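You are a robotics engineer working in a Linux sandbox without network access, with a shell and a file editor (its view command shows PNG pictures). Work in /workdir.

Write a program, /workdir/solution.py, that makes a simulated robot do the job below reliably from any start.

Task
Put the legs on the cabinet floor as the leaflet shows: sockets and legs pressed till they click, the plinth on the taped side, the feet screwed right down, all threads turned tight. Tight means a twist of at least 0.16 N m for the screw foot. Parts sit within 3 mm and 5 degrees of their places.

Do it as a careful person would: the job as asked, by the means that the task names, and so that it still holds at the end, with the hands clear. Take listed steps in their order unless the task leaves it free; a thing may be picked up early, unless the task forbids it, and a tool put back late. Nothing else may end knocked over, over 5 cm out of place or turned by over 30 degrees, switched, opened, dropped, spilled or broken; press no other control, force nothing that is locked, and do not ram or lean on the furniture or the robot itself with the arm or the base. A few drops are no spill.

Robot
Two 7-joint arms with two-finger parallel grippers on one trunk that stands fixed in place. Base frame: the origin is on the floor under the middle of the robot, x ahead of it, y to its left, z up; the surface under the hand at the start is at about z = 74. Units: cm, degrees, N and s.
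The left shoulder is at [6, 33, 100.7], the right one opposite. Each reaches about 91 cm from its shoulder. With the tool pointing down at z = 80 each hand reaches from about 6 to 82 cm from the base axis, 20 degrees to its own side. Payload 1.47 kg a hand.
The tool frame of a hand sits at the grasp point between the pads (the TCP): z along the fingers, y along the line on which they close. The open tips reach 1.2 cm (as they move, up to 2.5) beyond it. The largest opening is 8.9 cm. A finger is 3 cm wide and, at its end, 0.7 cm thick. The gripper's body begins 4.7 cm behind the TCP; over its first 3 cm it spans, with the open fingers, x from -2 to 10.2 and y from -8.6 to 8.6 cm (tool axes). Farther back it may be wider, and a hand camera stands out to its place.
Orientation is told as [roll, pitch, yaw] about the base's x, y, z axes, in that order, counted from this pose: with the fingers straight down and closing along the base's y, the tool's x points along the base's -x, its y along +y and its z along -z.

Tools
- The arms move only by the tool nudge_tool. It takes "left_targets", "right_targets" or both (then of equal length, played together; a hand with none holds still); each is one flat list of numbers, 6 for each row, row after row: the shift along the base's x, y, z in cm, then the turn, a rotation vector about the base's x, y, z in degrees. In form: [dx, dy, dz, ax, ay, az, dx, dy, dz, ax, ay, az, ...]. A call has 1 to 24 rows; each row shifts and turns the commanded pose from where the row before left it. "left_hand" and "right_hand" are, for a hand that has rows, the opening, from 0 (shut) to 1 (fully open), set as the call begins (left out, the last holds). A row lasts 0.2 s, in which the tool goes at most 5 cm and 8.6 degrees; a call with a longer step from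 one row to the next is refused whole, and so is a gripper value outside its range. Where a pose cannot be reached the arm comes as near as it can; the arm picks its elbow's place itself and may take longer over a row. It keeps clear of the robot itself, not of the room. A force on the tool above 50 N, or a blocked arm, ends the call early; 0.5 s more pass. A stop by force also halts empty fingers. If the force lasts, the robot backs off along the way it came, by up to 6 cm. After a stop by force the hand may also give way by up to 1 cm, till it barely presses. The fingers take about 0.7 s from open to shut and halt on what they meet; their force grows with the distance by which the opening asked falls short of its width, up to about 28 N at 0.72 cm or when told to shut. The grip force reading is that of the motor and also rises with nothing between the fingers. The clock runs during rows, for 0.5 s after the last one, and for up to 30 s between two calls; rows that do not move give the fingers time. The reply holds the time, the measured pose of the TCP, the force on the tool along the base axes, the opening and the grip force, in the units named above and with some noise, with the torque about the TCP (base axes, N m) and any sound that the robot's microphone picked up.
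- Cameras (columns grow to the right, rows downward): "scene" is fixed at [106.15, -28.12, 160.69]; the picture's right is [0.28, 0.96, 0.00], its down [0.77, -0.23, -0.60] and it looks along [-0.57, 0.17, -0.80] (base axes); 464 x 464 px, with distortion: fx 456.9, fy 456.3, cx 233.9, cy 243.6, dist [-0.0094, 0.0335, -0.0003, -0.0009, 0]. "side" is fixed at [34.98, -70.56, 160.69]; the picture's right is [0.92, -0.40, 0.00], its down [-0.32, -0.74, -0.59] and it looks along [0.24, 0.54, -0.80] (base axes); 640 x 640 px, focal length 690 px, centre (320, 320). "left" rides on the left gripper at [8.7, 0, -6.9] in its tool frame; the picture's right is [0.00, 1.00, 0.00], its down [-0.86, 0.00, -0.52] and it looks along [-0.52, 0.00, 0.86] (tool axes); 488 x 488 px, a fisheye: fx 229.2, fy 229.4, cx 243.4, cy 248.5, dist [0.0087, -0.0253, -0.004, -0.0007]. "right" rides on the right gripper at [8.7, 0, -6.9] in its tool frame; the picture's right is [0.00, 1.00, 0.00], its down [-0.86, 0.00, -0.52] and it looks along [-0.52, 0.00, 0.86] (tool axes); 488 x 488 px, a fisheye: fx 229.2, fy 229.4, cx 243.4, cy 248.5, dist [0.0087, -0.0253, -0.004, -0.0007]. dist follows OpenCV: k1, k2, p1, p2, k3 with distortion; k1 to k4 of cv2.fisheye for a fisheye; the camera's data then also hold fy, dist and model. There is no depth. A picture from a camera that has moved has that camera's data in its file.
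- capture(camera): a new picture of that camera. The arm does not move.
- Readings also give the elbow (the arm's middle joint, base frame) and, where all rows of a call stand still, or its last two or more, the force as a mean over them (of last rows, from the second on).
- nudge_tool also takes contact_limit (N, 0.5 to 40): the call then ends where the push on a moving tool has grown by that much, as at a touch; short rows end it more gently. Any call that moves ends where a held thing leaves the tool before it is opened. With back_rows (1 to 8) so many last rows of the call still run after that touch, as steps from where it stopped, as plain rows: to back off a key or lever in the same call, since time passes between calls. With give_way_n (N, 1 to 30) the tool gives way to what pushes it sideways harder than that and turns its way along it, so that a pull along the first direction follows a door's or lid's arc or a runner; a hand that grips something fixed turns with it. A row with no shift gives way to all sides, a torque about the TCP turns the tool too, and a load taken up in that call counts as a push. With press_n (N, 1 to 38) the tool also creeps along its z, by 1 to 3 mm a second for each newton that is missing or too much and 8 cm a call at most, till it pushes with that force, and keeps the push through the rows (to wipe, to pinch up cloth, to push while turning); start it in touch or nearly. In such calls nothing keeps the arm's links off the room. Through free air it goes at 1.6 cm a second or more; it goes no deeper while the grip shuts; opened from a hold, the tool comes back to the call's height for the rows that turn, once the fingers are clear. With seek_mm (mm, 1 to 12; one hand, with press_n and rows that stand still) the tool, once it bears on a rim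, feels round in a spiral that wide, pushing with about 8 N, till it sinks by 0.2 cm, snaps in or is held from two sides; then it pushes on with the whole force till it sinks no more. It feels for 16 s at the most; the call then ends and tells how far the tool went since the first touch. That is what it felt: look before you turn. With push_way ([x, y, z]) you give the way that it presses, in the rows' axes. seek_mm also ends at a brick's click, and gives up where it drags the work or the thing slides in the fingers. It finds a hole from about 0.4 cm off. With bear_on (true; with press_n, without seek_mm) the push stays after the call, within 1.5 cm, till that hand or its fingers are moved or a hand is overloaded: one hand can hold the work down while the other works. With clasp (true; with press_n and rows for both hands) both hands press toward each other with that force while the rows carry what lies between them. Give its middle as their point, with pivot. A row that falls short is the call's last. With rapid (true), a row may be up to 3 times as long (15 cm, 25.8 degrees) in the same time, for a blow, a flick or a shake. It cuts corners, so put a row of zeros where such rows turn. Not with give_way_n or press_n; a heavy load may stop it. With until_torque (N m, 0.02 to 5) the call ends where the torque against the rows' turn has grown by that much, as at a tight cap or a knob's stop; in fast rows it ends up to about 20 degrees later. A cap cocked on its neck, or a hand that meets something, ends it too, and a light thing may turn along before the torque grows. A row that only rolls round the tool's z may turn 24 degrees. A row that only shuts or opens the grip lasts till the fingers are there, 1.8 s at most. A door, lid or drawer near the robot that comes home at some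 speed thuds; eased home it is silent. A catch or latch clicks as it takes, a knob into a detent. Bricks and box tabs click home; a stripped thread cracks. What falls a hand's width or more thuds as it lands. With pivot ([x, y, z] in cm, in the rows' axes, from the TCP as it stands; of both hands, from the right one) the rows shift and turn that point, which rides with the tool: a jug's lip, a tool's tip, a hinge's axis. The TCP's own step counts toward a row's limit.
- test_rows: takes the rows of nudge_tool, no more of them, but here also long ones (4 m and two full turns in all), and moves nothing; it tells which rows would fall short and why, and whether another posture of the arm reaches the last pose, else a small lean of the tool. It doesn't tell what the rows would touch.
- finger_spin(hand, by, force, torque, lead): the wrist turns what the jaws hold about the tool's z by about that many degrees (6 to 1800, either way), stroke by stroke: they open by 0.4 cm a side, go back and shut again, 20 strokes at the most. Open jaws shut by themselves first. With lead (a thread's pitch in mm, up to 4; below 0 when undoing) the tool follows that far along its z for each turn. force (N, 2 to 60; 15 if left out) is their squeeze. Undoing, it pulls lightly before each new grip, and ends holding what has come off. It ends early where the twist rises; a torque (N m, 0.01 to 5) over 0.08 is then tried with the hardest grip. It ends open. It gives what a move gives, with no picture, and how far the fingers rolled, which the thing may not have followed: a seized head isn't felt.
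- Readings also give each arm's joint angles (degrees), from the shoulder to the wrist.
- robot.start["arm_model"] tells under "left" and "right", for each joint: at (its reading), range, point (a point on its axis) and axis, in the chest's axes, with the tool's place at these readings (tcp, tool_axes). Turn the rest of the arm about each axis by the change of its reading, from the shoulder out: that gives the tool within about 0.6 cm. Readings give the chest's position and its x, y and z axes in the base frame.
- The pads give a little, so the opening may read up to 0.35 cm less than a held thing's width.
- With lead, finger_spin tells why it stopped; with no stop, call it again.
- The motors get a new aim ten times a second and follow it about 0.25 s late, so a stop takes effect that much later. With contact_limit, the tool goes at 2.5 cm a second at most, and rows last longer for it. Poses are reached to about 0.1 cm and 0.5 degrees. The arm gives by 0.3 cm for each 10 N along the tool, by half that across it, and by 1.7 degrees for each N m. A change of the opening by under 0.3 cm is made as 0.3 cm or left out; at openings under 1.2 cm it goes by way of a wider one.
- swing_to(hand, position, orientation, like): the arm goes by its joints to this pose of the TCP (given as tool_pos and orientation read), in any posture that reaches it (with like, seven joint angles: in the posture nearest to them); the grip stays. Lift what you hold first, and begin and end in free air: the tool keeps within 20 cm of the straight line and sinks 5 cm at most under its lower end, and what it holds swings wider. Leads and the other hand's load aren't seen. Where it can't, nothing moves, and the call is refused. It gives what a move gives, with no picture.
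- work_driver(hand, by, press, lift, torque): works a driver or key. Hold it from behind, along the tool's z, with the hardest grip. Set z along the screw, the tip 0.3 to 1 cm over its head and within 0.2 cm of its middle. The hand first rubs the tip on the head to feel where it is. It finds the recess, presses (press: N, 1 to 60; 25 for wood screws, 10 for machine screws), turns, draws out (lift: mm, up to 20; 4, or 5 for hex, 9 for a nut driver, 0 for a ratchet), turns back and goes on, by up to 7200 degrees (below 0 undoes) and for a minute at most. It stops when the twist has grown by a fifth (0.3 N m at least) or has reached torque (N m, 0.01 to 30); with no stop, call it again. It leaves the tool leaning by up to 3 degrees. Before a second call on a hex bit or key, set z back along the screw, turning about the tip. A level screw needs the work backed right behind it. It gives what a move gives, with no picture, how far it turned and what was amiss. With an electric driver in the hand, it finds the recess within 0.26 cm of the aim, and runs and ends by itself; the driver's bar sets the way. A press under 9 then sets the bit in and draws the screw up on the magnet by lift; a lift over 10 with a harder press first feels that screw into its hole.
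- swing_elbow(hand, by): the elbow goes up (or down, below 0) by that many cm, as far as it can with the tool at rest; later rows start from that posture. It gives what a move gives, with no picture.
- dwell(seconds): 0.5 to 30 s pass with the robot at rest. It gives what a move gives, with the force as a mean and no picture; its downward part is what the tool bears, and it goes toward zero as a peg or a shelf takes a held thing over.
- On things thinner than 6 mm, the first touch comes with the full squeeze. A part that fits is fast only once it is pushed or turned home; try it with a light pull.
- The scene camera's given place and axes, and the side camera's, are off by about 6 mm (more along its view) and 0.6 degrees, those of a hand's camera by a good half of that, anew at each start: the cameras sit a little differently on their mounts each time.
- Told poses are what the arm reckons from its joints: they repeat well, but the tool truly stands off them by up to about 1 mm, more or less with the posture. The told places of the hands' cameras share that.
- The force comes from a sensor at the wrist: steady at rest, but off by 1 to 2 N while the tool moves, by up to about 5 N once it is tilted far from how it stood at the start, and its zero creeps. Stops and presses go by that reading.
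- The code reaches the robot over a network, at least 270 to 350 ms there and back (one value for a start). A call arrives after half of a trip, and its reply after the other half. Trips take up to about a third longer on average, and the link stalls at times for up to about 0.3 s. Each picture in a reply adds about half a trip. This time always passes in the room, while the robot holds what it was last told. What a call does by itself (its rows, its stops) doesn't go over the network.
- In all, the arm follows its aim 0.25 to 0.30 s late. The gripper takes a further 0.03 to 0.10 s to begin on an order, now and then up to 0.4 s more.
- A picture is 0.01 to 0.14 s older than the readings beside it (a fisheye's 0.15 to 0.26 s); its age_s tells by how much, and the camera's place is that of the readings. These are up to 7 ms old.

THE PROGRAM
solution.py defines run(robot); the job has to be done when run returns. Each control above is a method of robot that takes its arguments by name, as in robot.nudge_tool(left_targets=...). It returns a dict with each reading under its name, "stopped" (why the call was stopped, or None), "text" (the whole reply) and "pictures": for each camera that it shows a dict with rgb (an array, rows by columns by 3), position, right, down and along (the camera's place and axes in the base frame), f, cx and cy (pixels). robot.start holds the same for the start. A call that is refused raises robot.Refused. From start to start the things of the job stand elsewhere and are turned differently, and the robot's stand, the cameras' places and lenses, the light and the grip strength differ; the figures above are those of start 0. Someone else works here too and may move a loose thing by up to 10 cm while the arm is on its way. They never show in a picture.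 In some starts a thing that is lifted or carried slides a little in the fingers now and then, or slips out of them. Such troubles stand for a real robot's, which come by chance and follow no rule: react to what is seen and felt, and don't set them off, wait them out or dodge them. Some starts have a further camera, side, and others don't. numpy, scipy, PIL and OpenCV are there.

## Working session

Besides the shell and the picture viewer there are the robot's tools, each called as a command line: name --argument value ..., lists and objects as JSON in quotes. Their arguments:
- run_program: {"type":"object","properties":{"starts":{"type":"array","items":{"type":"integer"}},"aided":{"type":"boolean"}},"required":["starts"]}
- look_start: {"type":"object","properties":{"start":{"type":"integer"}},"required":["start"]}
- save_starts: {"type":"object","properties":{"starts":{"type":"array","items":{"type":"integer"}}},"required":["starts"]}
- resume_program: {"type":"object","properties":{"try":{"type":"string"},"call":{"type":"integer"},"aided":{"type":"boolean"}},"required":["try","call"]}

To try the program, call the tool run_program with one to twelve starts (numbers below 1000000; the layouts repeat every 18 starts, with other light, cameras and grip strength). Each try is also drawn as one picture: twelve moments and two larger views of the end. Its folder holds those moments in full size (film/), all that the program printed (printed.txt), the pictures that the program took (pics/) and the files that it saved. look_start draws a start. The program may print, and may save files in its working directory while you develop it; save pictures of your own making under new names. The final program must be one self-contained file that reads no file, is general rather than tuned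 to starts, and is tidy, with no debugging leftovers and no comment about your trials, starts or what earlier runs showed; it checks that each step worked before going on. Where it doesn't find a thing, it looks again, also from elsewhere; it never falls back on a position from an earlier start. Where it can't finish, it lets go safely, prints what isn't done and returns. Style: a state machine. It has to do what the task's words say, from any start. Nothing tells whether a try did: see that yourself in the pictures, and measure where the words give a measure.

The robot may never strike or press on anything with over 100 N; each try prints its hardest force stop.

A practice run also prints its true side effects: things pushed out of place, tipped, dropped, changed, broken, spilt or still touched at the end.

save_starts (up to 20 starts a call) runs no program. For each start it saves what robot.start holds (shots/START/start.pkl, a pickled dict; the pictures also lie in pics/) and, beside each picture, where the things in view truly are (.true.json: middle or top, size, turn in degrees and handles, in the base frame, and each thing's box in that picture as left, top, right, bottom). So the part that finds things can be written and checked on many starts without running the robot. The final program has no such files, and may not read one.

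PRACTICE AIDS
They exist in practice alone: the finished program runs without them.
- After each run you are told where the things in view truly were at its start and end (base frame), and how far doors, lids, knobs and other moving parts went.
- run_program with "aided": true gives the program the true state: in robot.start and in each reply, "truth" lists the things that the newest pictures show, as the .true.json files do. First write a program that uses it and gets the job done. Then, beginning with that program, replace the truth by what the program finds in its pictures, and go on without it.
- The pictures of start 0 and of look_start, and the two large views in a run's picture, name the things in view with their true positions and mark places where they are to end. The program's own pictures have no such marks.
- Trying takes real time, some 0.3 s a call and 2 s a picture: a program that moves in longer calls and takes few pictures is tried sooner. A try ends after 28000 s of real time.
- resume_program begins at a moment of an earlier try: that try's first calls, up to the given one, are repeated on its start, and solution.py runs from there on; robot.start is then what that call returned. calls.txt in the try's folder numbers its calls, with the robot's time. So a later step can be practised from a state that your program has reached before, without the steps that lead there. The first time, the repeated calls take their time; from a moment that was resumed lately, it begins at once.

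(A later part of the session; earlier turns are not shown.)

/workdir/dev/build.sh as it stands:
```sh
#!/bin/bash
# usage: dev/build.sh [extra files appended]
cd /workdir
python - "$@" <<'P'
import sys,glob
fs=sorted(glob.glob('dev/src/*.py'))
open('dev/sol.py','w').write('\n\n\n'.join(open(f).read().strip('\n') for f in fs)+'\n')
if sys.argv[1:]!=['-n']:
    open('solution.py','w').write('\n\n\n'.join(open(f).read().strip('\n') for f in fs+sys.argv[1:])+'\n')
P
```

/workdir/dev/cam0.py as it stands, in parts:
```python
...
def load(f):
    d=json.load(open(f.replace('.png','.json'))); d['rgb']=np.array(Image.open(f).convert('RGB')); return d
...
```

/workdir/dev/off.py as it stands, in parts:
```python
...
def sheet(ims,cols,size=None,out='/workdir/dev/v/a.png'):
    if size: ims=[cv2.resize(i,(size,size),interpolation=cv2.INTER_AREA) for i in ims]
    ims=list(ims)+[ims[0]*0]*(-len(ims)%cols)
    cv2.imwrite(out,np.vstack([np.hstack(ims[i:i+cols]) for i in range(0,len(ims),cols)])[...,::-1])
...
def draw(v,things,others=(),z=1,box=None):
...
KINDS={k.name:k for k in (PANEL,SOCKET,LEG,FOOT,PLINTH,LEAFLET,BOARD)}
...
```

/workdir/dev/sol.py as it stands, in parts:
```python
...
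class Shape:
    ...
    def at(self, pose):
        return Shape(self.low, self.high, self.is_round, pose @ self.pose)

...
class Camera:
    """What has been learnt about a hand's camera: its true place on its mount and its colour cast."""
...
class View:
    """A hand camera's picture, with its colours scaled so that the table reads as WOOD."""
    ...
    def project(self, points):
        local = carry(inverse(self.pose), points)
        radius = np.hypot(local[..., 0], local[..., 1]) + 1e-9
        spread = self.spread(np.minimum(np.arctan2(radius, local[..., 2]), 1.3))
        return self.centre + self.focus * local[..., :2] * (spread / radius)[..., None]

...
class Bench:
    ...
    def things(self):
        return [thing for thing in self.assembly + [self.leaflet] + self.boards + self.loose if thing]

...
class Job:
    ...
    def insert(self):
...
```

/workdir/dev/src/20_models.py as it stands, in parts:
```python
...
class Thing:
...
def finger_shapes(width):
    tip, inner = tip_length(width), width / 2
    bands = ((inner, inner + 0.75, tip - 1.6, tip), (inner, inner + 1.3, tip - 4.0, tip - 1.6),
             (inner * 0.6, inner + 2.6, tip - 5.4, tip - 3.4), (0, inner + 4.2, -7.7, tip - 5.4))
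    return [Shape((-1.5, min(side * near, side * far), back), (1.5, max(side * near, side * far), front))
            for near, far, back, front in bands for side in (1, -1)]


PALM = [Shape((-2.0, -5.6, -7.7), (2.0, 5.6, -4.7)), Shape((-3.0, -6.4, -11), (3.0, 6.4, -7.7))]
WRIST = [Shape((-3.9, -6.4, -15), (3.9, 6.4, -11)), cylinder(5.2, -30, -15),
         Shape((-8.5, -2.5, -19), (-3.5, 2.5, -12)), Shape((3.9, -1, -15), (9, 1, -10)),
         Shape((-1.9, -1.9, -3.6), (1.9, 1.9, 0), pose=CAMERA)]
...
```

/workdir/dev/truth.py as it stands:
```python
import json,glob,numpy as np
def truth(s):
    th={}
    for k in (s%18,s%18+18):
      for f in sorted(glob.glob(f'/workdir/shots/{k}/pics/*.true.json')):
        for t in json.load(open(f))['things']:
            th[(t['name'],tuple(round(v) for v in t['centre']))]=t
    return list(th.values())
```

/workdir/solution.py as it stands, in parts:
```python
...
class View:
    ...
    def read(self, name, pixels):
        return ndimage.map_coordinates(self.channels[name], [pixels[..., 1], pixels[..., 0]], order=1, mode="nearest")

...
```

View /workdir/runs/010_start6/film.png

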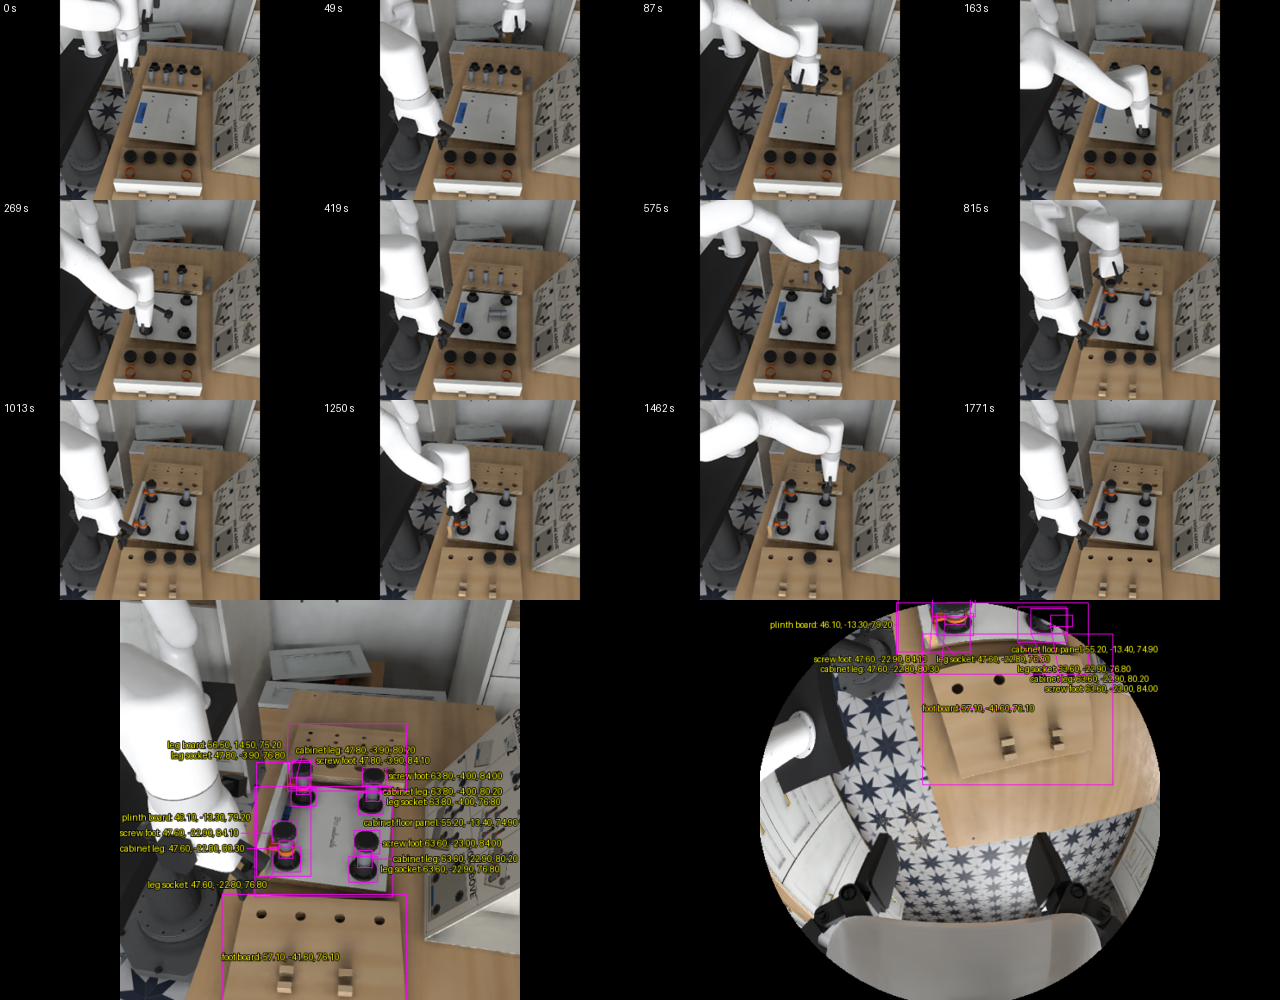

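```bash
cd /workdir; grep -v '^     [0-9]' runs/010_start6/trace.txt | grep -v view | cut -c1-200 | head -150
```

```text
== find_panel call 0 clock 0.0
== calibrate call 0 clock 0.0
== take_stock call 88 clock 111.6
  stock 23.2s missing []
     panel (55.75 -13.13 75.80 y-90.0 t0.0)
     leaflet (76.79 -15.07 74.00 y-0.9 t0.0)
     board (56.45 14.49 76.40 y0.1 t0.0)
     board (57.04 -41.64 76.40 y5.4 t0.0)
     plinth (57.64 -48.02 76.38 y5.4 t0.0)
     socket (67.55 19.32 76.40 y90.1 t0.0)
     socket (52.74 19.31 76.40 y90.1 t0.0)
     socket (60.14 19.32 76.40 y90.1 t0.0)
     socket (45.34 19.30 76.40 y90.1 t0.0)
     foot (45.42 -36.51 74.70 y0.0 t0.0)
     foot (60.15 -35.13 74.70 y0.0 t0.0)
     foot (67.51 -34.43 74.70 y0.0 t0.0)
     foot (52.77 -35.83 74.70 y0.0 t0.0)
     leg (74.13 8.19 75.43 y83.7 t90.0)
     leg (45.37 8.44 75.40 y0.0 t0.0)
     leg (52.76 8.43 75.40 y0.0 t0.0)
     leg (60.14 8.45 75.40 y0.0 t0.0)
== choose call 88 clock 111.6
  move socket right cost 0.5 site 3 (52.74 19.31 76.40 y90.1 t0.0) [52.55 19.31 79.68 y-180 l10] [64.05 -22.63 79.08 y180 l10] 0.9s
== pick call 88 clock 111.6
   fit socket 1.00 (52.70 19.37 76.40 y90.1 t0.0) moved [-0.04  0.06  0.  ] [0. 0. 0.] err [-0.1   0.07  0.05] true yaw -90.0 tilt 0
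== carry call 98 clock 154.2
== aim call 101 clock 159.3
   fit socket 0.89 (64.28 -22.51 80.86 y90.0 t0.4) moved [ 0.06  0.   -0.01] [-0.   0.2  0. ] err [-0.02 -0.01  0.11] true yaw -90.0 tilt 0
   fit panel 0.98 (55.74 -13.12 75.80 y-90.0 t0.0) moved [-0.01  0.01  0.  ] [ 0.  0. -0.] err [-0.06 -0.02  0.  ] true yaw -90.0 tilt 0
== insert call 103 clock 160.7
== choose call 108 clock 173.4
  move socket left cost 0.3 site 2 (67.55 19.32 76.40 y90.1 t0.0) [67.55 19.32 79.46 y-180 l0] [64.25 -3.62 78.86 y180 l0] 0.7s
== pick call 108 clock 173.4
   fit socket 1.00 (67.51 19.33 76.40 y90.1 t0.0) moved [-0.04  0.01  0.  ] [0. 0. 0.] err [-0.09  0.03  0.05] true yaw -90.0 tilt 0
== carry call 122 clock 196.4
== aim call 125 clock 199.7
   fit socket 0.62 (64.21 -3.59 80.80 y89.8 t0.3) moved [ 0.02  0.   -0.1 ] [-0.  -0.3 -0. ] err [-0.09  0.    0.05] true yaw -90.0 tilt 0
   fit panel 0.95 (55.71 -13.13 75.80 y-90.2 t0.0) moved [-0.03 -0.02  0.  ] [ 0.   0.  -0.1] err [-0.09 -0.03  0.  ] true yaw -90.0 tilt 0
== insert call 127 clock 201.0
== choose call 132 clock 215.3
  move socket right cost 0.0 site 1 (45.34 19.30 76.40 y90.1 t0.0) [45.34 19.30 79.46 y-180 l0] [48.18 -22.61 78.86 y180 l0] 0.4s
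== pick call 132 clock 215.3
   fit socket 1.00 (45.32 19.37 76.40 y90.1 t0.0) moved [-0.02  0.07  0.  ] [0. 0. 0.] err [-0.08  0.07  0.05] true yaw -90.0 tilt 0
== carry call 146 clock 240.7
== aim call 149 clock 245.9
   fit socket 0.56 (48.24 -22.55 80.85 y89.8 t0.5) moved [ 0.09 -0.   -0.03] [-0.  -0.4 -0. ] err [ 0.04  0.04 -0.  ] true yaw -90.0 tilt 0
   fit panel 0.99 (55.73 -13.07 75.80 y-90.0 t0.0) moved [0.03 0.06 0.  ] [0.  0.  0.2] err [-0.07  0.03  0.  ] true yaw -90.0 tilt 0
== insert call 151 clock 247.2
== choose call 156 clock 271.9
  move socket left cost 0.0 site 0 (60.14 19.32 76.40 y90.1 t0.0) [60.14 19.32 79.46 y-180 l0] [48.24 -3.57 78.86 y180 l0] 0.2s
== pick call 156 clock 271.9
   fit socket 1.00 (60.12 19.35 76.40 y90.1 t0.0) moved [-0.02  0.02  0.  ] [0. 0. 0.] err [-0.08  0.05  0.05] true yaw -90.0 tilt 0
== carry call 170 clock 294.4
== aim call 173 clock 298.5
   fit socket 0.52 (48.23 -3.60 80.82 y90.0 t1.7) moved [-0.01  0.    0.02] [ 0.  -1.8  0. ] err [0.01 0.   0.07] true yaw -90.0 tilt 0
   fit panel 0.95 (55.88 -12.76 75.80 y-88.7 t0.0) moved [0.14 0.31 0.  ] [0.  0.  1.3] err [-0.02  0.04  0.  ] true yaw -89.0 tilt 0
== insert call 175 clock 299.9
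== choose call 180 clock 311.5
  move leg left cost 4.0 site None (74.13 8.19 75.43 y83.7 t90.0) [74.36 12.09 76.56 y174 l10] [60.84 -12.45 78.36 y-79 l10] 10.0s
== pick call 180 clock 311.5
   fit leg 1.00 (74.13 8.29 75.43 y83.8 t90.0) moved [0.01 0.1  0.  ] [0.  0.  0.1] err [-0.04 -0.03  0.03] true yaw -6.0 tilt 90
== carry call 190 clock 336.0
== aim call 193 clock 340.9
   fit leg 0.86 (64.75 -11.83 82.32 y-77.8 t90.4) moved [-0.    0.01 -0.  ] [-0. -0. -0.] err [0.02 0.02 0.19] true yaw 101.0 tilt 90
   fit panel 0.92 (55.94 -12.82 75.80 y-88.7 t0.0) moved [ 0.06 -0.05  0.  ] [ 0.  0. -0.] err [ 0.04 -0.02  0.  ] true yaw -89.0 tilt 0
== set_down call 195 clock 342.2
== choose call 199 clock 350.7
  move leg right cost 8.9 site 1 (64.76 -11.94 77.23 y-78.7 t90.0) [57.81 -13.33 78.75 y-169 l54] [50.15 -22.18 83.29 y-169 l36] 1.8s
== pick call 199 clock 350.7
   fit leg 0.29 (64.38 -11.69 77.23 y-81.5 t90.0) moved [-0.38  0.25  0.  ] [ 0.   0.  -2.8] err [-0.38  0.13  0.03] true yaw 101.0 tilt 90
  SETBACK the leg is not where it was
== survey call 209 clock 370.1
== take_stock call 283 clock 466.8
  stock 13.5s missing []
     panel (55.90 -12.76 75.80 y-88.6 t0.0)
     socket (64.62 -22.05 75.80 y-88.6 t0.0)
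     socket (64.17 -3.06 75.80 y-88.6 t0.0)
     socket (48.63 -22.44 75.80 y-88.6 t0.0)
     socket (48.17 -3.44 75.80 y-88.6 t0.0)
     leaflet (76.79 -15.07 74.00 y-0.9 t0.0)
     board (56.44 14.45 76.40 y0.0 t0.0)
     board (57.04 -41.64 76.40 y5.4 t0.0)
     plinth (57.64 -48.03 76.38 y5.4 t0.0)
     foot (67.52 -34.43 74.70 y0.0 t0.0)
     foot (60.15 -35.12 74.70 y0.0 t0.0)
     foot (45.41 -36.50 74.70 y0.0 t0.0)
     foot (52.78 -35.82 74.70 y0.0 t0.0)
     leg (64.39 -11.02 77.23 y10.2 t90.0)
     leg (45.38 8.45 75.40 y0.0 t0.0)
     leg (60.13 8.46 75.40 y0.0 t0.0)
     leg (52.74 8.44 75.40 y0.0 t0.0)
== choose call 283 clock 466.8
  move leg right cost 8.9 site 1 (64.39 -11.02 77.23 y10.2 t90.0) [57.42 -12.28 78.75 y-170 l54] [50.12 -22.14 83.29 y-169 l36] 1.8s
== pick call 283 clock 466.8
   fit leg 0.56 (64.29 -10.93 77.23 y10.3 t90.0) moved [-0.1   0.09  0.  ] [ 0.  -0.   0.1] err [-0.44  0.77  0.03] true yaw 101.0 tilt 90
== carry call 297 clock 509.8
== aim call 300 clock 514.3
   fit leg 0.51 (48.63 -22.42 80.91 y11.1 t0.2) moved [-0.04 -0.01 -0.38] [-0.1  0.3  0. ] err [0.04 0.07 0.01] true yaw 79.0 tilt 1
   fit panel 0.99 (55.95 -12.70 75.80 y-88.5 t0.0) moved [0.05 0.06 0.  ] [0.  0.  0.1] err [0.05 0.1  0.  ] true yaw -89.0 tilt 0
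== insert call 302 clock 515.6
== choose call 308 clock 530.2
  move leg right cost 0.0 site 2 (45.38 8.45 75.40 y0.0 t0.0) [45.38 8.45 82.48 y-140 l0] [64.21 -2.98 83.28 y-149 l0] 1.0s
== pick call 308 clock 530.2
   fit leg 0.91 (45.42 8.55 75.40 y0.0 t0.0) moved [0.04 0.11 0.  ] [0. 0. 0.] err [0.02 0.05 0.  ] true yaw -90.0 tilt 0
== carry call 318 clock 545.8
== aim call 321 clock 549.8
   fit leg 0.72 (63.89 -3.18 81.37 y-8.7 t3.6) moved [-0.27 -0.16  0.1 ] [-1.9  3.2 -0. ] err [0.   0.05 0.26] true yaw -98.0 tilt 0
   fit panel 0.90 (55.90 -12.73 75.80 y-88.6 t0.0) moved [-0.05 -0.04  0.  ] [ 0.   0.  -0.1] err [0.   0.07 0.  ] true yaw -89.0 tilt 0
== insert call 323 clock 551.2
== choose call 333 clock 579.5
  move leg left cost 0.0 site 0 (60.13 8.46 75.40 y0.0 t0.0) [60.13 8.46 82.48 y160 l0] [48.18 -3.42 83.28 y141 l0] 0.6s
== pick call 333 clock 579.5
   fit leg 0.89 (60.13 8.52 75.40 y0.0 t0.0) moved [-0.    0.06  0.  ] [0. 0. 0.] err [-0.07  0.02  0.  ] true yaw -90.0 tilt 0
== carry call 347 clock 605.0
== aim call 350 clock 607.9
   fit leg 0.46 (48.12 -3.28 81.24 y-18.6 t2.1) moved [-0.13  0.1  -0.02] [1.3 1.7 0. ] err [-0.06  0.03  0.03] true yaw -108.0 tilt 0
   fit panel 0.85 (55.62 -12.92 75.80 y-88.4 t0.0) moved [-0.28 -0.18  0.  ] [0.  0.  0.2] err [-0.08  0.08  0.  ] true yaw -88.0 tilt 0
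== insert call 352 clock 609.2
== choose call 357 clock 621.2
  move leg right cost 0.0 site 3 (52.74 8.44 75.40 y0.0 t0.0) [52.74 8.44 82.48 y-140 l0] [64.39 -22.17 83.28 y-168 l0] 0.3s
== pick call 357 clock 621.2
   fit leg 1.00 (52.77 8.48 75.40 y0.0 t0.0) moved [0.03 0.03 0.  ] [0. 0. 0.] err [-0.03 -0.02  0.  ] true yaw -90.0 tilt 0
== carry call 371 clock 645.5
== aim call 374 clock 649.3
   fit leg 0.41 (64.42 -22.11 81.37 y-28.3 t1.0) moved [-0.02 -0.    0.11] [ 0.2 -1.  -0. ] err [-0.04 -0.02  0.17] true yaw -118.0 tilt 1
   fit panel 0.80 (55.67 -12.88 75.80 y-88.3 t0.0) moved [0.05 0.03 0.  ] [0.  0.  0.1] err [-0.03  0.12  0.  ] true yaw -88.0 tilt 0
== insert call 376 clock 650.7
== choose call 386 clock 675.5
  move plinth right cost 0.4 site 0 (57.64 -48.03 76.38 y5.4 t0.0) [57.64 -48.03 82.56 y-175 l0] [43.73 -13.24 81.98 y92 l0] 0.0s
== pick call 386 clock 675.5
   fit plinth 0.82 (57.59 -48.04 76.38 y5.5 t0.0) moved [-0.05 -0.01  0.  ] [0.  0.  0.1] err [-0.08 -0.05 -0.02] true yaw 5.0 tilt 0
== carry call 396 clock 690.0
== aim call 399 clock 695.5
   fit plinth 0.77 (43.77 -13.24 80.97 y-88.1 t1.0) moved [-0.    0.01  0.03] [0.6 0.  0. ] err [-0.05  0.09  0.08] true yaw -88.0 tilt 1
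   fit panel 0.81 (55.42 -12.90 75.80 y-88.5 t0.0) moved [-0.25 -0.01  0.  ] [ 0.   0.  -0.2] err [0.02 0.1  0.  ] true yaw -88.0 tilt 0
== insert call 401 clock 696.9
== choose call 406 clock 725.1
  move foot right cost 1.1 site 0 (45.41 -36.50 74.70 y0.0 t0.0) [45.41 -36.50 78.93 y160 l0] [47.68 -3.60 87.79 y-149 l0] 2.5s
== pick call 406 clock 725.1
   fit foot 1.00 (45.42 -36.52 74.70 y0.0 t0.0) moved [ 0.01 -0.01  0.  ] [0. 0. 0.] err [ 0.02 -0.02  0.  ] true yaw -85.0 tilt 0
== carry call 416 clock 742.1
== aim call 419 clock 746.4
   fit foot 0.94 (47.57 -3.20 88.29 y51.5 t2.2) moved [0.01 0.01 0.02] [-1.2  2.  -0. ] err [-0.28 -0.16 -0.21] true yaw -34.0 tilt 0
   fit panel 0.78 (55.26 -13.50 75.80 y-90.1 t0.0) moved [-0.16 -0.6   0.  ] [ 0.   0.  -1.6] err [-0.04  0.    0.  ] true yaw -90.0 tilt 0
== insert call 421 clock 747.7
== choose call 426 clock 773.7
  move foot right cost 1.1 site 0 (47.77 -3.99 83.55 y-90.1 t0.0) [45.41 -36.50 78.93 y160 l0] [47.62 -4.08 87.77 y-150 l2] 0.0s
== screw call 426 clock 773.7
   fit panel 0.69 (55.20 -13.50 75.80 y-90.1 t0.0) moved [-0.05  0.    0.  ] [ 0.  0. -0.] err [-0.1  0.   0. ] true yaw -90.0 tilt 0
== choose call 492 clock 1001.0
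```

```bash
cd /workdir; ls -l --time-style=full-iso solution.py runs/010_start6 runs/009_start*/film.png runs/009_start2/solution.py | cut -c30-; python - <<'P'
import re
L=open('runs/010_start6/trace.txt').read().split('\n'); st=''
for l in L:
    if l.startswith('=='): st=l.split()[1]
    if st in('insert','press','set_down'): print(re.sub(r' q \[.*?\]','',l).replace(',','')[:230])
P
```

```text
345 1970-01-01 00:00:00.000000000 +0000 runs/009_start11/film.png
733 1970-01-01 00:00:00.000000000 +0000 runs/009_start17/film.png
906 1970-01-01 00:00:00.000000000 +0000 runs/009_start2/film.png
989 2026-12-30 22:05:59.049834899 +0000 runs/009_start2/solution.py
717 1970-01-01 00:00:00.000000000 +0000 runs/009_start32/film.png
991 1970-01-01 00:00:00.000000000 +0000 runs/009_start49/film.png
702 1970-01-01 00:00:00.000000000 +0000 runs/009_start5/film.png
422 1970-01-01 00:00:00.000000000 +0000 runs/009_start8/film.png
857 1970-01-01 00:00:00.000000000 +0000 runs/009_start9/film.png
649 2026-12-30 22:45:27.496744123 +0000 solution.py



6376 1970-01-01 00:00:00.000000000 +0000 calls.txt
4096 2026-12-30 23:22:21.679083339 +0000 film
2769 1970-01-01 00:00:00.000000000 +0000 film.png
4096 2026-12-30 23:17:35.625323427 +0000 pics
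 155 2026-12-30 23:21:45.824675844 +0000 printed.txt
2649 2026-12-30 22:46:30.770402040 +0000 solution.py
8229 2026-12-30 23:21:45.824675844 +0000 trace.txt
9966 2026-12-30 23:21:45.855081828 +0000 views.pkl
== insert call 103 clock 160.7
     104 163.0 r nudge 2  [63.98 -22.5 80.74] [0.0 9.8 -180.0] F [0.2 -0.4 -0.4] T [0.06 0.04 0.02] w 3.92 
     105 165.1 r nudge 17 contact=2.5 [63.98 -22.56 80.07] [0.0 9.8 -179.9] F [0.5 -0.1 -0.9] T [0.04 -0.05 0.06] w 3.92 stopped in row 6 (right hand): the force on the tool changed by as much as was asked; the commanded pose now 
     106 170.2 r nudge 3 press_n=22 seek_mm=4 [63.94 -22.57 79.17] [0.1 9.7 -179.9] F [0.9 -0.7 -1.9] T [0.16 0.02 0.03] w 3.92 stopped in row 3 (right hand): it sank and bears again or is held from two sides; the commanded pose i
     107 171.9 r nudge 3 right_h=0.66 [63.95 -22.53 79.28] [0.6 9.7 -179.8] F [0.4 -0.3 0.0] T [0.05 0.05 0.02] w 5.8 
     108 173.4 r nudge 3  [63.99 -22.6 84.26] [0.6 9.7 -179.8] F [0.1 -0.3 0.2] T [0.05 0.0 0.02] w 5.8 
== insert call 127 clock 201.0
     128 204.0 l nudge 2  [64.16 -3.59 80.73] [0.1 -0.4 179.8] F [-0.8 0.3 -0.1] T [-0.03 -0.1 0.0] w 3.92 
     129 206.7 l nudge 17 contact=2.5 [64.22 -3.61 79.87] [0.1 -0.4 179.7] F [-0.1 -0.3 -0.6] T [-0.08 -0.06 -0.04] w 3.92 stopped in row 9 (left hand): the force on the tool changed by as much as was asked; the commanded pose now
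     130 211.1 l nudge 3 press_n=22 seek_mm=4 [64.23 -3.73 78.99] [-0.6 -0.6 179.6] F [0.3 0.2 0.2] T [-0.2 0.0 -0.01] w 3.92 stopped in row 3 (left hand): it sank and bears again or is held from two sides; the commanded pose is n
     131 213.8 l nudge 3 left_ha=0.66 [64.21 -3.71 78.91] [-0.6 -0.6 179.6] F [-0.2 0.2 0.1] T [-0.03 -0.03 0.0] w 5.8 
     132 215.3 l nudge 3  [64.18 -3.71 83.84] [-0.6 -0.7 179.6] F [-0.2 0.3 0.0] T [-0.04 -0.03 0.0] w 5.8 
== insert call 151 clock 247.2
     152 249.5 r nudge 2  [48.13 -22.47 80.63] [-0.3 -0.6 179.9] F [-0.1 0.1 0.0] T [0.0 -0.01 0.01] w 3.92 
     153 251.9 r nudge 17 contact=2.5 [48.18 -22.52 79.72] [-0.3 -0.6 179.9] F [1.4 0.0 -1.4] T [-0.03 0.04 0.06] w 3.92 stopped in row 8 (right hand): the force on the tool changed by as much as was asked; the commanded pose now 
     154 268.7 r nudge 3 press_n=22 seek_mm=4 [48.64 -22.45 78.86] [-0.9 -0.3 -177.6] F [0.3 0.4 -0.7] T [-0.17 0.06 -0.05] w 3.92 stopped in row 3 (right hand): it sank and bears again or is held from two sides; the commanded pos
     155 270.4 r nudge 3 right_h=0.66 [48.75 -22.44 78.85] [-1.0 -0.3 -177.6] F [0.3 0.1 0.1] T [-0.01 0.04 0.01] w 5.8 
     156 271.9 r nudge 3  [48.66 -22.48 83.79] [-1.0 -0.3 -177.7] F [0.1 0.2 0.0] T [-0.03 0.02 0.01] w 5.8 
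== insert call 175 clock 299.9
     176 302.1 l nudge 2  [48.28 -3.46 80.5] [-0.1 -1.6 -178.5] F [-0.2 0.1 -0.1] T [0.0 0.0 0.0] w 3.92 
     177 304.2 l nudge 17 contact=2.5 [48.33 -3.4 79.89] [-0.1 -1.6 -178.5] F [0.3 -0.6 -0.5] T [-0.05 -0.08 -0.02] w 3.92 stopped in row 6 (left hand): the force on the tool changed by as much as was asked; the commanded pose now
     178 308.2 l nudge 3 press_n=22 seek_mm=4 [48.36 -3.56 78.99] [-1.0 -2.5 -178.6] F [-0.3 0.2 0.4] T [-0.06 -0.02 -0.03] w 3.92 stopped in row 3 (left hand): it sank and bears again or is held from two sides; the commanded pose
     179 310.0 l nudge 3 left_ha=0.66 [48.37 -3.56 78.99] [-0.8 -2.5 -178.6] F [0.0 0.1 0.0] T [0.0 0.0 -0.01] w 5.8 
     180 311.5 l nudge 3  [48.4 -3.52 84.06] [-0.8 -2.4 -178.6] F [0.1 0.1 0.2] T [-0.02 0.01 -0.01] w 5.8 
== set_down call 195 clock 342.2
     196 344.8 l nudge 3  [60.95 -12.54 79.41] [0.4 -10.0 -79.0] F [-0.5 0.3 0.2] T [-0.04 -0.07 0.02] w 7.8 
     197 347.4 l nudge 11 contact=2 [60.97 -12.43 78.54] [0.3 -10.0 -78.9] F [0.0 0.1 0.6] T [-0.03 0.0 0.01] w 7.8 stopped in row 9 (left hand): the force on the tool changed by as much as was asked; the commanded pose now lies o
     198 349.1 l nudge 3 left_ha=1.0 [60.96 -12.43 78.54] [0.3 -10.0 -79.0] F [-0.3 -0.1 0.2] T [0.02 -0.04 0.01] w 8.88 
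     199 350.7 l nudge 3  [60.96 -12.47 83.56] [0.3 -10.0 -79.0] F [0.0 0.1 0.1] T [-0.01 0.0 0.0] w 8.88 
== insert call 302 clock 515.6
     303 518.0 r nudge 2  [50.21 -22.15 86.64] [-0.2 -35.8 -168.8] F [0.8 0.7 -0.8] T [-0.1 0.13 0.06] w 2.76 
     304 523.0 r nudge 24 contact=2.5 [50.2 -22.05 83.85] [-0.2 -35.8 -168.8] F [0.8 0.3 0.1] T [-0.04 0.12 0.03] w 2.76 stopped in row 21 (right hand): the force on the tool changed by as much as was asked; the commanded pose now
     305 525.6 r nudge 24 contact=22 [50.28 -22.11 83.72] [-0.5 -36.2 -168.6] F [0.3 0.4 -1.7] T [-0.02 0.1 0.08] w 2.76 stopped in row 8 (right hand): the force on the tool changed by as much as was asked; the commanded pose now 
     306 527.0 r dwell 0 seconds=0.5 [50.23 -22.1 83.74] [-0.1 -35.6 -168.7] F [2.7 0.8 -0.6] T [0.03 0.13 0.08] w 2.76 
     307 528.7 r nudge 3 right_h=0.57 [50.23 -22.09 83.74] [-0.1 -35.6 -168.7] F [0.8 0.6 -0.4] T [-0.08 0.15 0.05] w 5.04 
     308 530.2 r nudge 3  [50.16 -22.06 88.83] [-0.1 -35.5 -168.7] F [0.9 0.6 -0.4] T [-0.08 0.17 0.04] w 5.04 
== insert call 323 clock 551.2
     324 553.8 r nudge 2  [64.01 -3.17 86.12] [-0.2 3.4 -148.6] F [0.5 -0.2 -0.3] T [0.04 0.08 0.03] w 2.84 
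     325 556.0 r nudge 24 contact=2.5 [64.07 -3.21 85.61] [-0.2 3.4 -148.6] F [0.0 -0.1 0.2] T [-0.03 0.04 0.02] w 2.84 stopped in row 7 (right hand): the force on the tool changed by as much as was asked; the commanded pose now l
     326 562.9 r nudge 3 press_n=22 seek_mm=4 [64.11 -3.21 83.46] [-0.4 3.3 -148.6] F [0.5 -0.4 2.0] T [0.04 0.0 0.03] w 2.84 stopped in row 3 (right hand): it sank and bears again or is held from two sides; the commanded pose is 
     327 566.1 r nudge 24 contact=22 [64.24 -3.17 83.47] [-0.5 3.7 -148.6] F [1.1 0.1 1.0] T [0.05 0.0 0.02] w 2.84 stopped in row 12 (right hand): the force on the tool changed by as much as was asked; the commanded pose now lies
     328 567.5 r dwell 0 seconds=0.5 [64.2 -3.17 83.47] [-0.4 3.9 -148.6] F [2.4 0.5 2.2] T [0.04 -0.11 0.02] w 2.84 
     329 573.2 r nudge 24 contact=39 [64.43 -3.0 81.64] [-0.3 4.4 -148.6] F [-2.9 0.0 24.8] T [-0.19 0.13 -0.07] w 2.81  heard: snap
     330 574.9 r nudge 4  [64.09 -3.33 82.95] [-0.7 3.6 -148.6] F [-0.7 -1.6 -7.4] T [0.19 -0.08 0.07] w 2.81 
     331 576.3 r dwell 0 seconds=0.5 [64.18 -3.17 83.36] [-0.6 3.7 -148.5] F [1.1 0.8 -6.8] T [0.26 -0.18 0.04] w 2.81 
     332 578.0 r nudge 3 right_h=0.57 [64.2 -3.25 83.32] [-0.7 3.2 -148.4] F [0.5 -0.1 0.3] T [0.02 0.07 0.02] w 5.08 
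     333 579.5 r nudge 3  [64.12 -3.24 88.43] [-0.7 3.2 -148.4] F [0.1 0.2 0.2] T [-0.03 0.02 0.02] w 5.08 
== insert call 352 clock 609.2
     353 611.8 l nudge 2  [47.81 -3.53 86.22] [0.0 2.2 141.4] F [-0.1 0.7 -0.3] T [-0.09 -0.04 -0.01] w 2.81 
     354 614.2 l nudge 24 contact=2.5 [47.82 -3.54 85.39] [0.0 2.2 141.4] F [-0.3 0.4 -0.2] T [-0.06 -0.05 -0.01] w 2.81 stopped in row 8 (left hand): the force on the tool changed by as much as was asked; the commanded pose now l
     355 617.8 l nudge 3 press_n=22 seek_mm=4 [47.86 -3.61 83.33] [0.1 2.5 141.4] F [-1.6 0.6 0.7] T [0.01 -0.02 -0.02] w 2.81 stopped in row 3 (left hand): it sank and bears again or is held from two sides; the commanded pose is 
     356 619.7 l nudge 3 left_ha=0.57 [47.9 -3.68 83.31] [0.1 2.5 141.4] F [-0.2 0.5 0.0] T [-0.07 -0.03 -0.02] w 5.04 
     357 621.2 l nudge 3  [47.95 -3.59 88.34] [0.1 2.6 141.5] F [-0.1 0.2 0.0] T [-0.04 -0.01 -0.02] w 5.04 
== insert call 376 clock 650.7
     377 653.2 r nudge 2  [64.64 -21.96 86.08] [-0.2 -1.2 -168.2] F [0.4 -0.2 -0.1] T [0.04 0.05 0.02] w 2.84 
     378 655.4 r nudge 24 contact=2.5 [64.69 -22.06 85.48] [-0.2 -1.2 -168.3] F [0.3 -0.2 0.1] T [0.03 0.05 0.02] w 2.84 stopped in row 7 (right hand): the force on the tool changed by as much as was asked; the commanded pose now 
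     379 659.2 r nudge 3 press_n=22 seek_mm=4 [64.75 -22.01 83.48] [0.3 -1.7 -168.4] F [0.0 -0.8 2.6] T [0.0 0.09 0.02] w 2.84 stopped in row 3 (right hand): it sank and bears again or is held from two sides; the commanded pose is
     380 662.0 r nudge 24 contact=22 [64.82 -22.0 83.46] [0.3 -1.6 -168.4] F [-0.5 -0.8 2.8] T [0.04 -0.01 -0.03] w 2.84 stopped in row 10 (right hand): the force on the tool changed by as much as was asked; the commanded pose now
     381 663.4 r dwell 0 seconds=0.5 [64.83 -22.0 83.46] [0.3 -1.6 -168.4] F [-0.9 -0.7 3.7] T [0.01 0.0 0.01] w 2.84 
     382 669.1 r nudge 24 contact=39 [65.14 -21.95 81.82] [0.3 -0.9 -168.6] F [-10.7 -4.8 32.1] T [0.02 0.26 -0.04] w 2.81  heard: snap
     383 670.9 r nudge 4  [64.74 -22.02 82.91] [0.5 -1.6 -168.8] F [-0.2 0.9 -7.7] T [-0.02 -0.12 -0.21] w 2.81 
     384 672.2 r dwell 0 seconds=0.5 [64.79 -21.97 83.31] [0.5 -1.5 -168.7] F [0.1 1.1 -7.1] T [-0.11 -0.11 -0.16] w 2.81 
     385 674.0 r nudge 3 right_h=0.57 [64.79 -21.98 83.3] [0.5 -1.5 -168.2] F [0.4 -0.1 0.2] T [0.01 0.07 0.02] w 5.0 
     386 675.5 r nudge 3  [64.74 -21.98 88.32] [0.5 -1.4 -168.2] F [0.2 0.1 -0.2] T [-0.01 0.04 0.02] w 5.0 
== insert call 401 clock 696.9
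     402 699.4 r nudge 2  [43.48 -13.28 86.74] [-0.3 0.1 91.9] F [0.3 -0.1 -2.1] T [0.0 0.04 0.02] w 1.48 
     403 701.3 r nudge 24 contact=2.5 [43.52 -13.23 86.03] [-0.3 0.1 91.9] F [0.1 -0.3 -1.9] T [0.03 0.03 0.02] w 1.48 stopped in row 5 (right hand): the force on the tool changed by as much as was asked; the commanded pose now li
     404 721.3 r nudge 3 press_n=8 seek_mm=4 [43.16 -13.24 81.64] [-0.3 0.5 89.5] F [-0.2 -7.0 8.2] T [-0.06 0.06 0.0] w 1.48  the right tool went since the first touch: [-0.35 0.04 -0.34]
     405 723.6 r nudge 3 right_h=0.46 [43.15 -13.24 81.66] [-0.3 0.5 89.6] F [0.3 -0.3 0.0] T [0.05 0.05 0.02] w 4.16 
     406 725.1 r nudge 3  [42.92 -12.85 86.34] [-0.4 0.5 89.6] F [0.0 -0.1 -0.1] T [0.0 0.02 0.02] w 4.16 
== insert call 421 clock 747.7
     422 750.5 r nudge 3  [47.44 -3.64 88.48] [0.2 2.0 -149.6] F [0.3 0.2 -0.1] T [-0.03 0.05 0.02] w 4.8 
     423 752.5 r nudge 12 contact=2.5 [47.45 -3.6 88.08] [0.2 2.0 -149.7] F [0.4 0.0 0.4] T [0.02 0.04 0.02] w 4.8 stopped in row 5 (right hand): the force on the tool changed by as much as was asked; the commanded pose now lies o
     424 770.0 r nudge 3 press_n=8 seek_mm=4 [47.01 -4.12 87.63] [1.0 2.8 -150.4] F [6.7 -0.3 8.5] T [0.19 -0.17 0.04] w 4.8  the right tool went since the first touch: [-0.52 -0.55 -0.45]
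     425 772.1 r nudge 3 right_h=0.72 [47.04 -4.14 87.64] [0.9 2.7 -150.4] F [0.2 -0.1 0.0] T [0.02 0.04 0.01] w 6.36 
     426 773.7 r nudge 3  [46.39 -4.15 91.98] [1.0 1.7 -150.4] F [0.2 -0.4 0.1] T [0.03 0.03 0.01] w 6.36 
== insert call 511 clock 1033.3
     512 1036.1 r nudge 3  [47.8 -22.95 88.84] [-0.1 -0.7 -170.3] F [0.0 0.0 0.0] T [0.0 0.0 0.01] w 4.76 
     513 1038.6 r nudge 12 contact=2.5 [47.76 -22.95 87.82] [0.0 -0.7 -170.3] F [0.4 0.2 0.1] T [-0.03 0.05 0.01] w 4.76 stopped in row 8 (right hand): the force on the tool changed by as much as was asked; the commanded pose now 
     514 1040.3 r nudge 3 right_h=0.72 [47.76 -22.95 87.82] [0.0 -0.7 -170.3] F [0.4 0.3 0.3] T [-0.05 0.05 0.02] w 6.36 
     515 1041.9 r nudge 3  [47.81 -22.97 92.93] [0.0 -0.6 -170.4] F [0.6 0.1 -0.2] T [-0.02 0.1 0.01] w 6.36 
== insert call 591 clock 1281.5
     592 1284.2 r nudge 3  [63.83 -3.85 88.95] [0.2 -1.3 -150.0] F [0.4 0.1 0.5] T [0.0 0.04 0.02] w 4.76 
     593 1286.5 r nudge 12 contact=2.5 [63.88 -3.9 88.06] [0.3 -1.3 -150.0] F [1.9 -0.8 -3.6] T [-0.03 -0.12 0.03] w 4.76 stopped in row 7 (right hand): the force on the tool changed by as much as was asked; the commanded pose now
     594 1288.2 r nudge 3 right_h=0.72 [63.84 -3.87 88.37] [0.1 -1.4 -149.9] F [0.6 -0.1 0.0] T [0.02 0.08 0.02] w 6.36 
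     595 1289.7 r nudge 3  [63.8 -3.86 93.25] [0.1 -1.4 -149.9] F [0.5 -0.2 -0.1] T [0.03 0.08 0.02] w 6.36 
== insert call 672 clock 1532.2
     673 1535.0 r nudge 3  [63.54 -22.95 88.76] [-0.1 0.1 -169.6] F [0.4 -0.3 -0.2] T [0.06 0.06 0.03] w 4.76 
     674 1537.5 r nudge 12 contact=2.5 [63.58 -22.94 87.79] [-0.1 0.0 -169.7] F [0.4 -0.5 0.6] T [0.07 0.06 0.02] w 4.76 stopped in row 8 (right hand): the force on the tool changed by as much as was asked; the commanded pose now 
     675 1539.3 r nudge 3 right_h=0.72 [63.58 -22.94 87.79] [-0.1 0.0 -169.7] F [0.4 -0.3 0.2] T [0.06 0.07 0.03] w 6.36 
     676 1540.8 r nudge 3  [63.57 -22.93 92.8] [-0.1 0.0 -169.7] F [0.0 -0.7 -0.1] T [0.1 0.01 0.02] w 6.36 
```

```bash
cd /workdir; cat >> dev/off.py <<'EOF'
_RUNS={}
def runviews(run):
    if run not in _RUNS: _RUNS[run]=(pickle.load(open(f'/workdir/runs/{run}/views.pkl','rb')),{s:Camera() for s in ('left','right')})
    return _RUNS[run]
def rv(run,i):
    L,cams=runviews(run); v=L[i]; cam=cams[v['side']]
    def mk(v):
        cam.mount=v['mount']
        scr=[s.at(v['tool']) for s in finger_shapes(v['width'])+PALM]+[s.at(v['other']) for s in finger_shapes(8.9)+PALM+WRIST]
        return View(v['pic'],cam,scr)
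    if cam.gains is None: mk([u for u in L if u['side']==v['side']][0])
    w=mk(v); w.d=v; w.things=[Thing(KINDS[n],p) for n,p in v['things']]; w.part=w.things[v['part']] if v['part'] is not None else None
    if v['held'] is not None: w.part.pose=v['tool']@v['held']
    return w
def crop(v,im,pt,half,z):
    c=(v.project(np.array([pt]))[0]*z).astype(int); im=np.pad(im,((half,half),(half,half),(0,0)))
    c=np.clip(c,0,im.shape[0]-2*half-1)
    return im[c[1]:c[1]+2*half,c[0]:c[0]+2*half].copy()
def dim_mask(v,im):
    m=cv2.resize(v.is_open.astype(np.uint8),im.shape[1::-1],interpolation=cv2.INTER_NEAREST)
    e=cv2.morphologyEx(m,cv2.MORPH_GRADIENT,np.ones((2,2),np.uint8))>0; im[e]=(255,255,0); return im
EOF
python - <<'P'
import sys; sys.path.insert(0,'dev')
from off import *
run='010_start6'; L,_=runviews(run)
idx=[i for i,v in enumerate(L) if v['tag']=='aim']; print(idx,[i for i,v in enumerate(L) if v['tag']=='pick'])
ims=[]
for i in [idx[k] for k in (0,1,3,4,5,6,7,8,10)]:
    v=rv(run,i); im=dim_mask(v,draw(v,[v.part],z=3)); ims.append(crop(v,im,v.part.middle,230,3))
sheet(ims,3)
P
```

```text
[17, 19, 21, 23, 25, 42, 44, 46, 48, 50, 52, 55, 58, 61] [16, 18, 20, 22, 24, 26, 41, 43, 45, 47, 49, 51, 54, 57, 60]
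```

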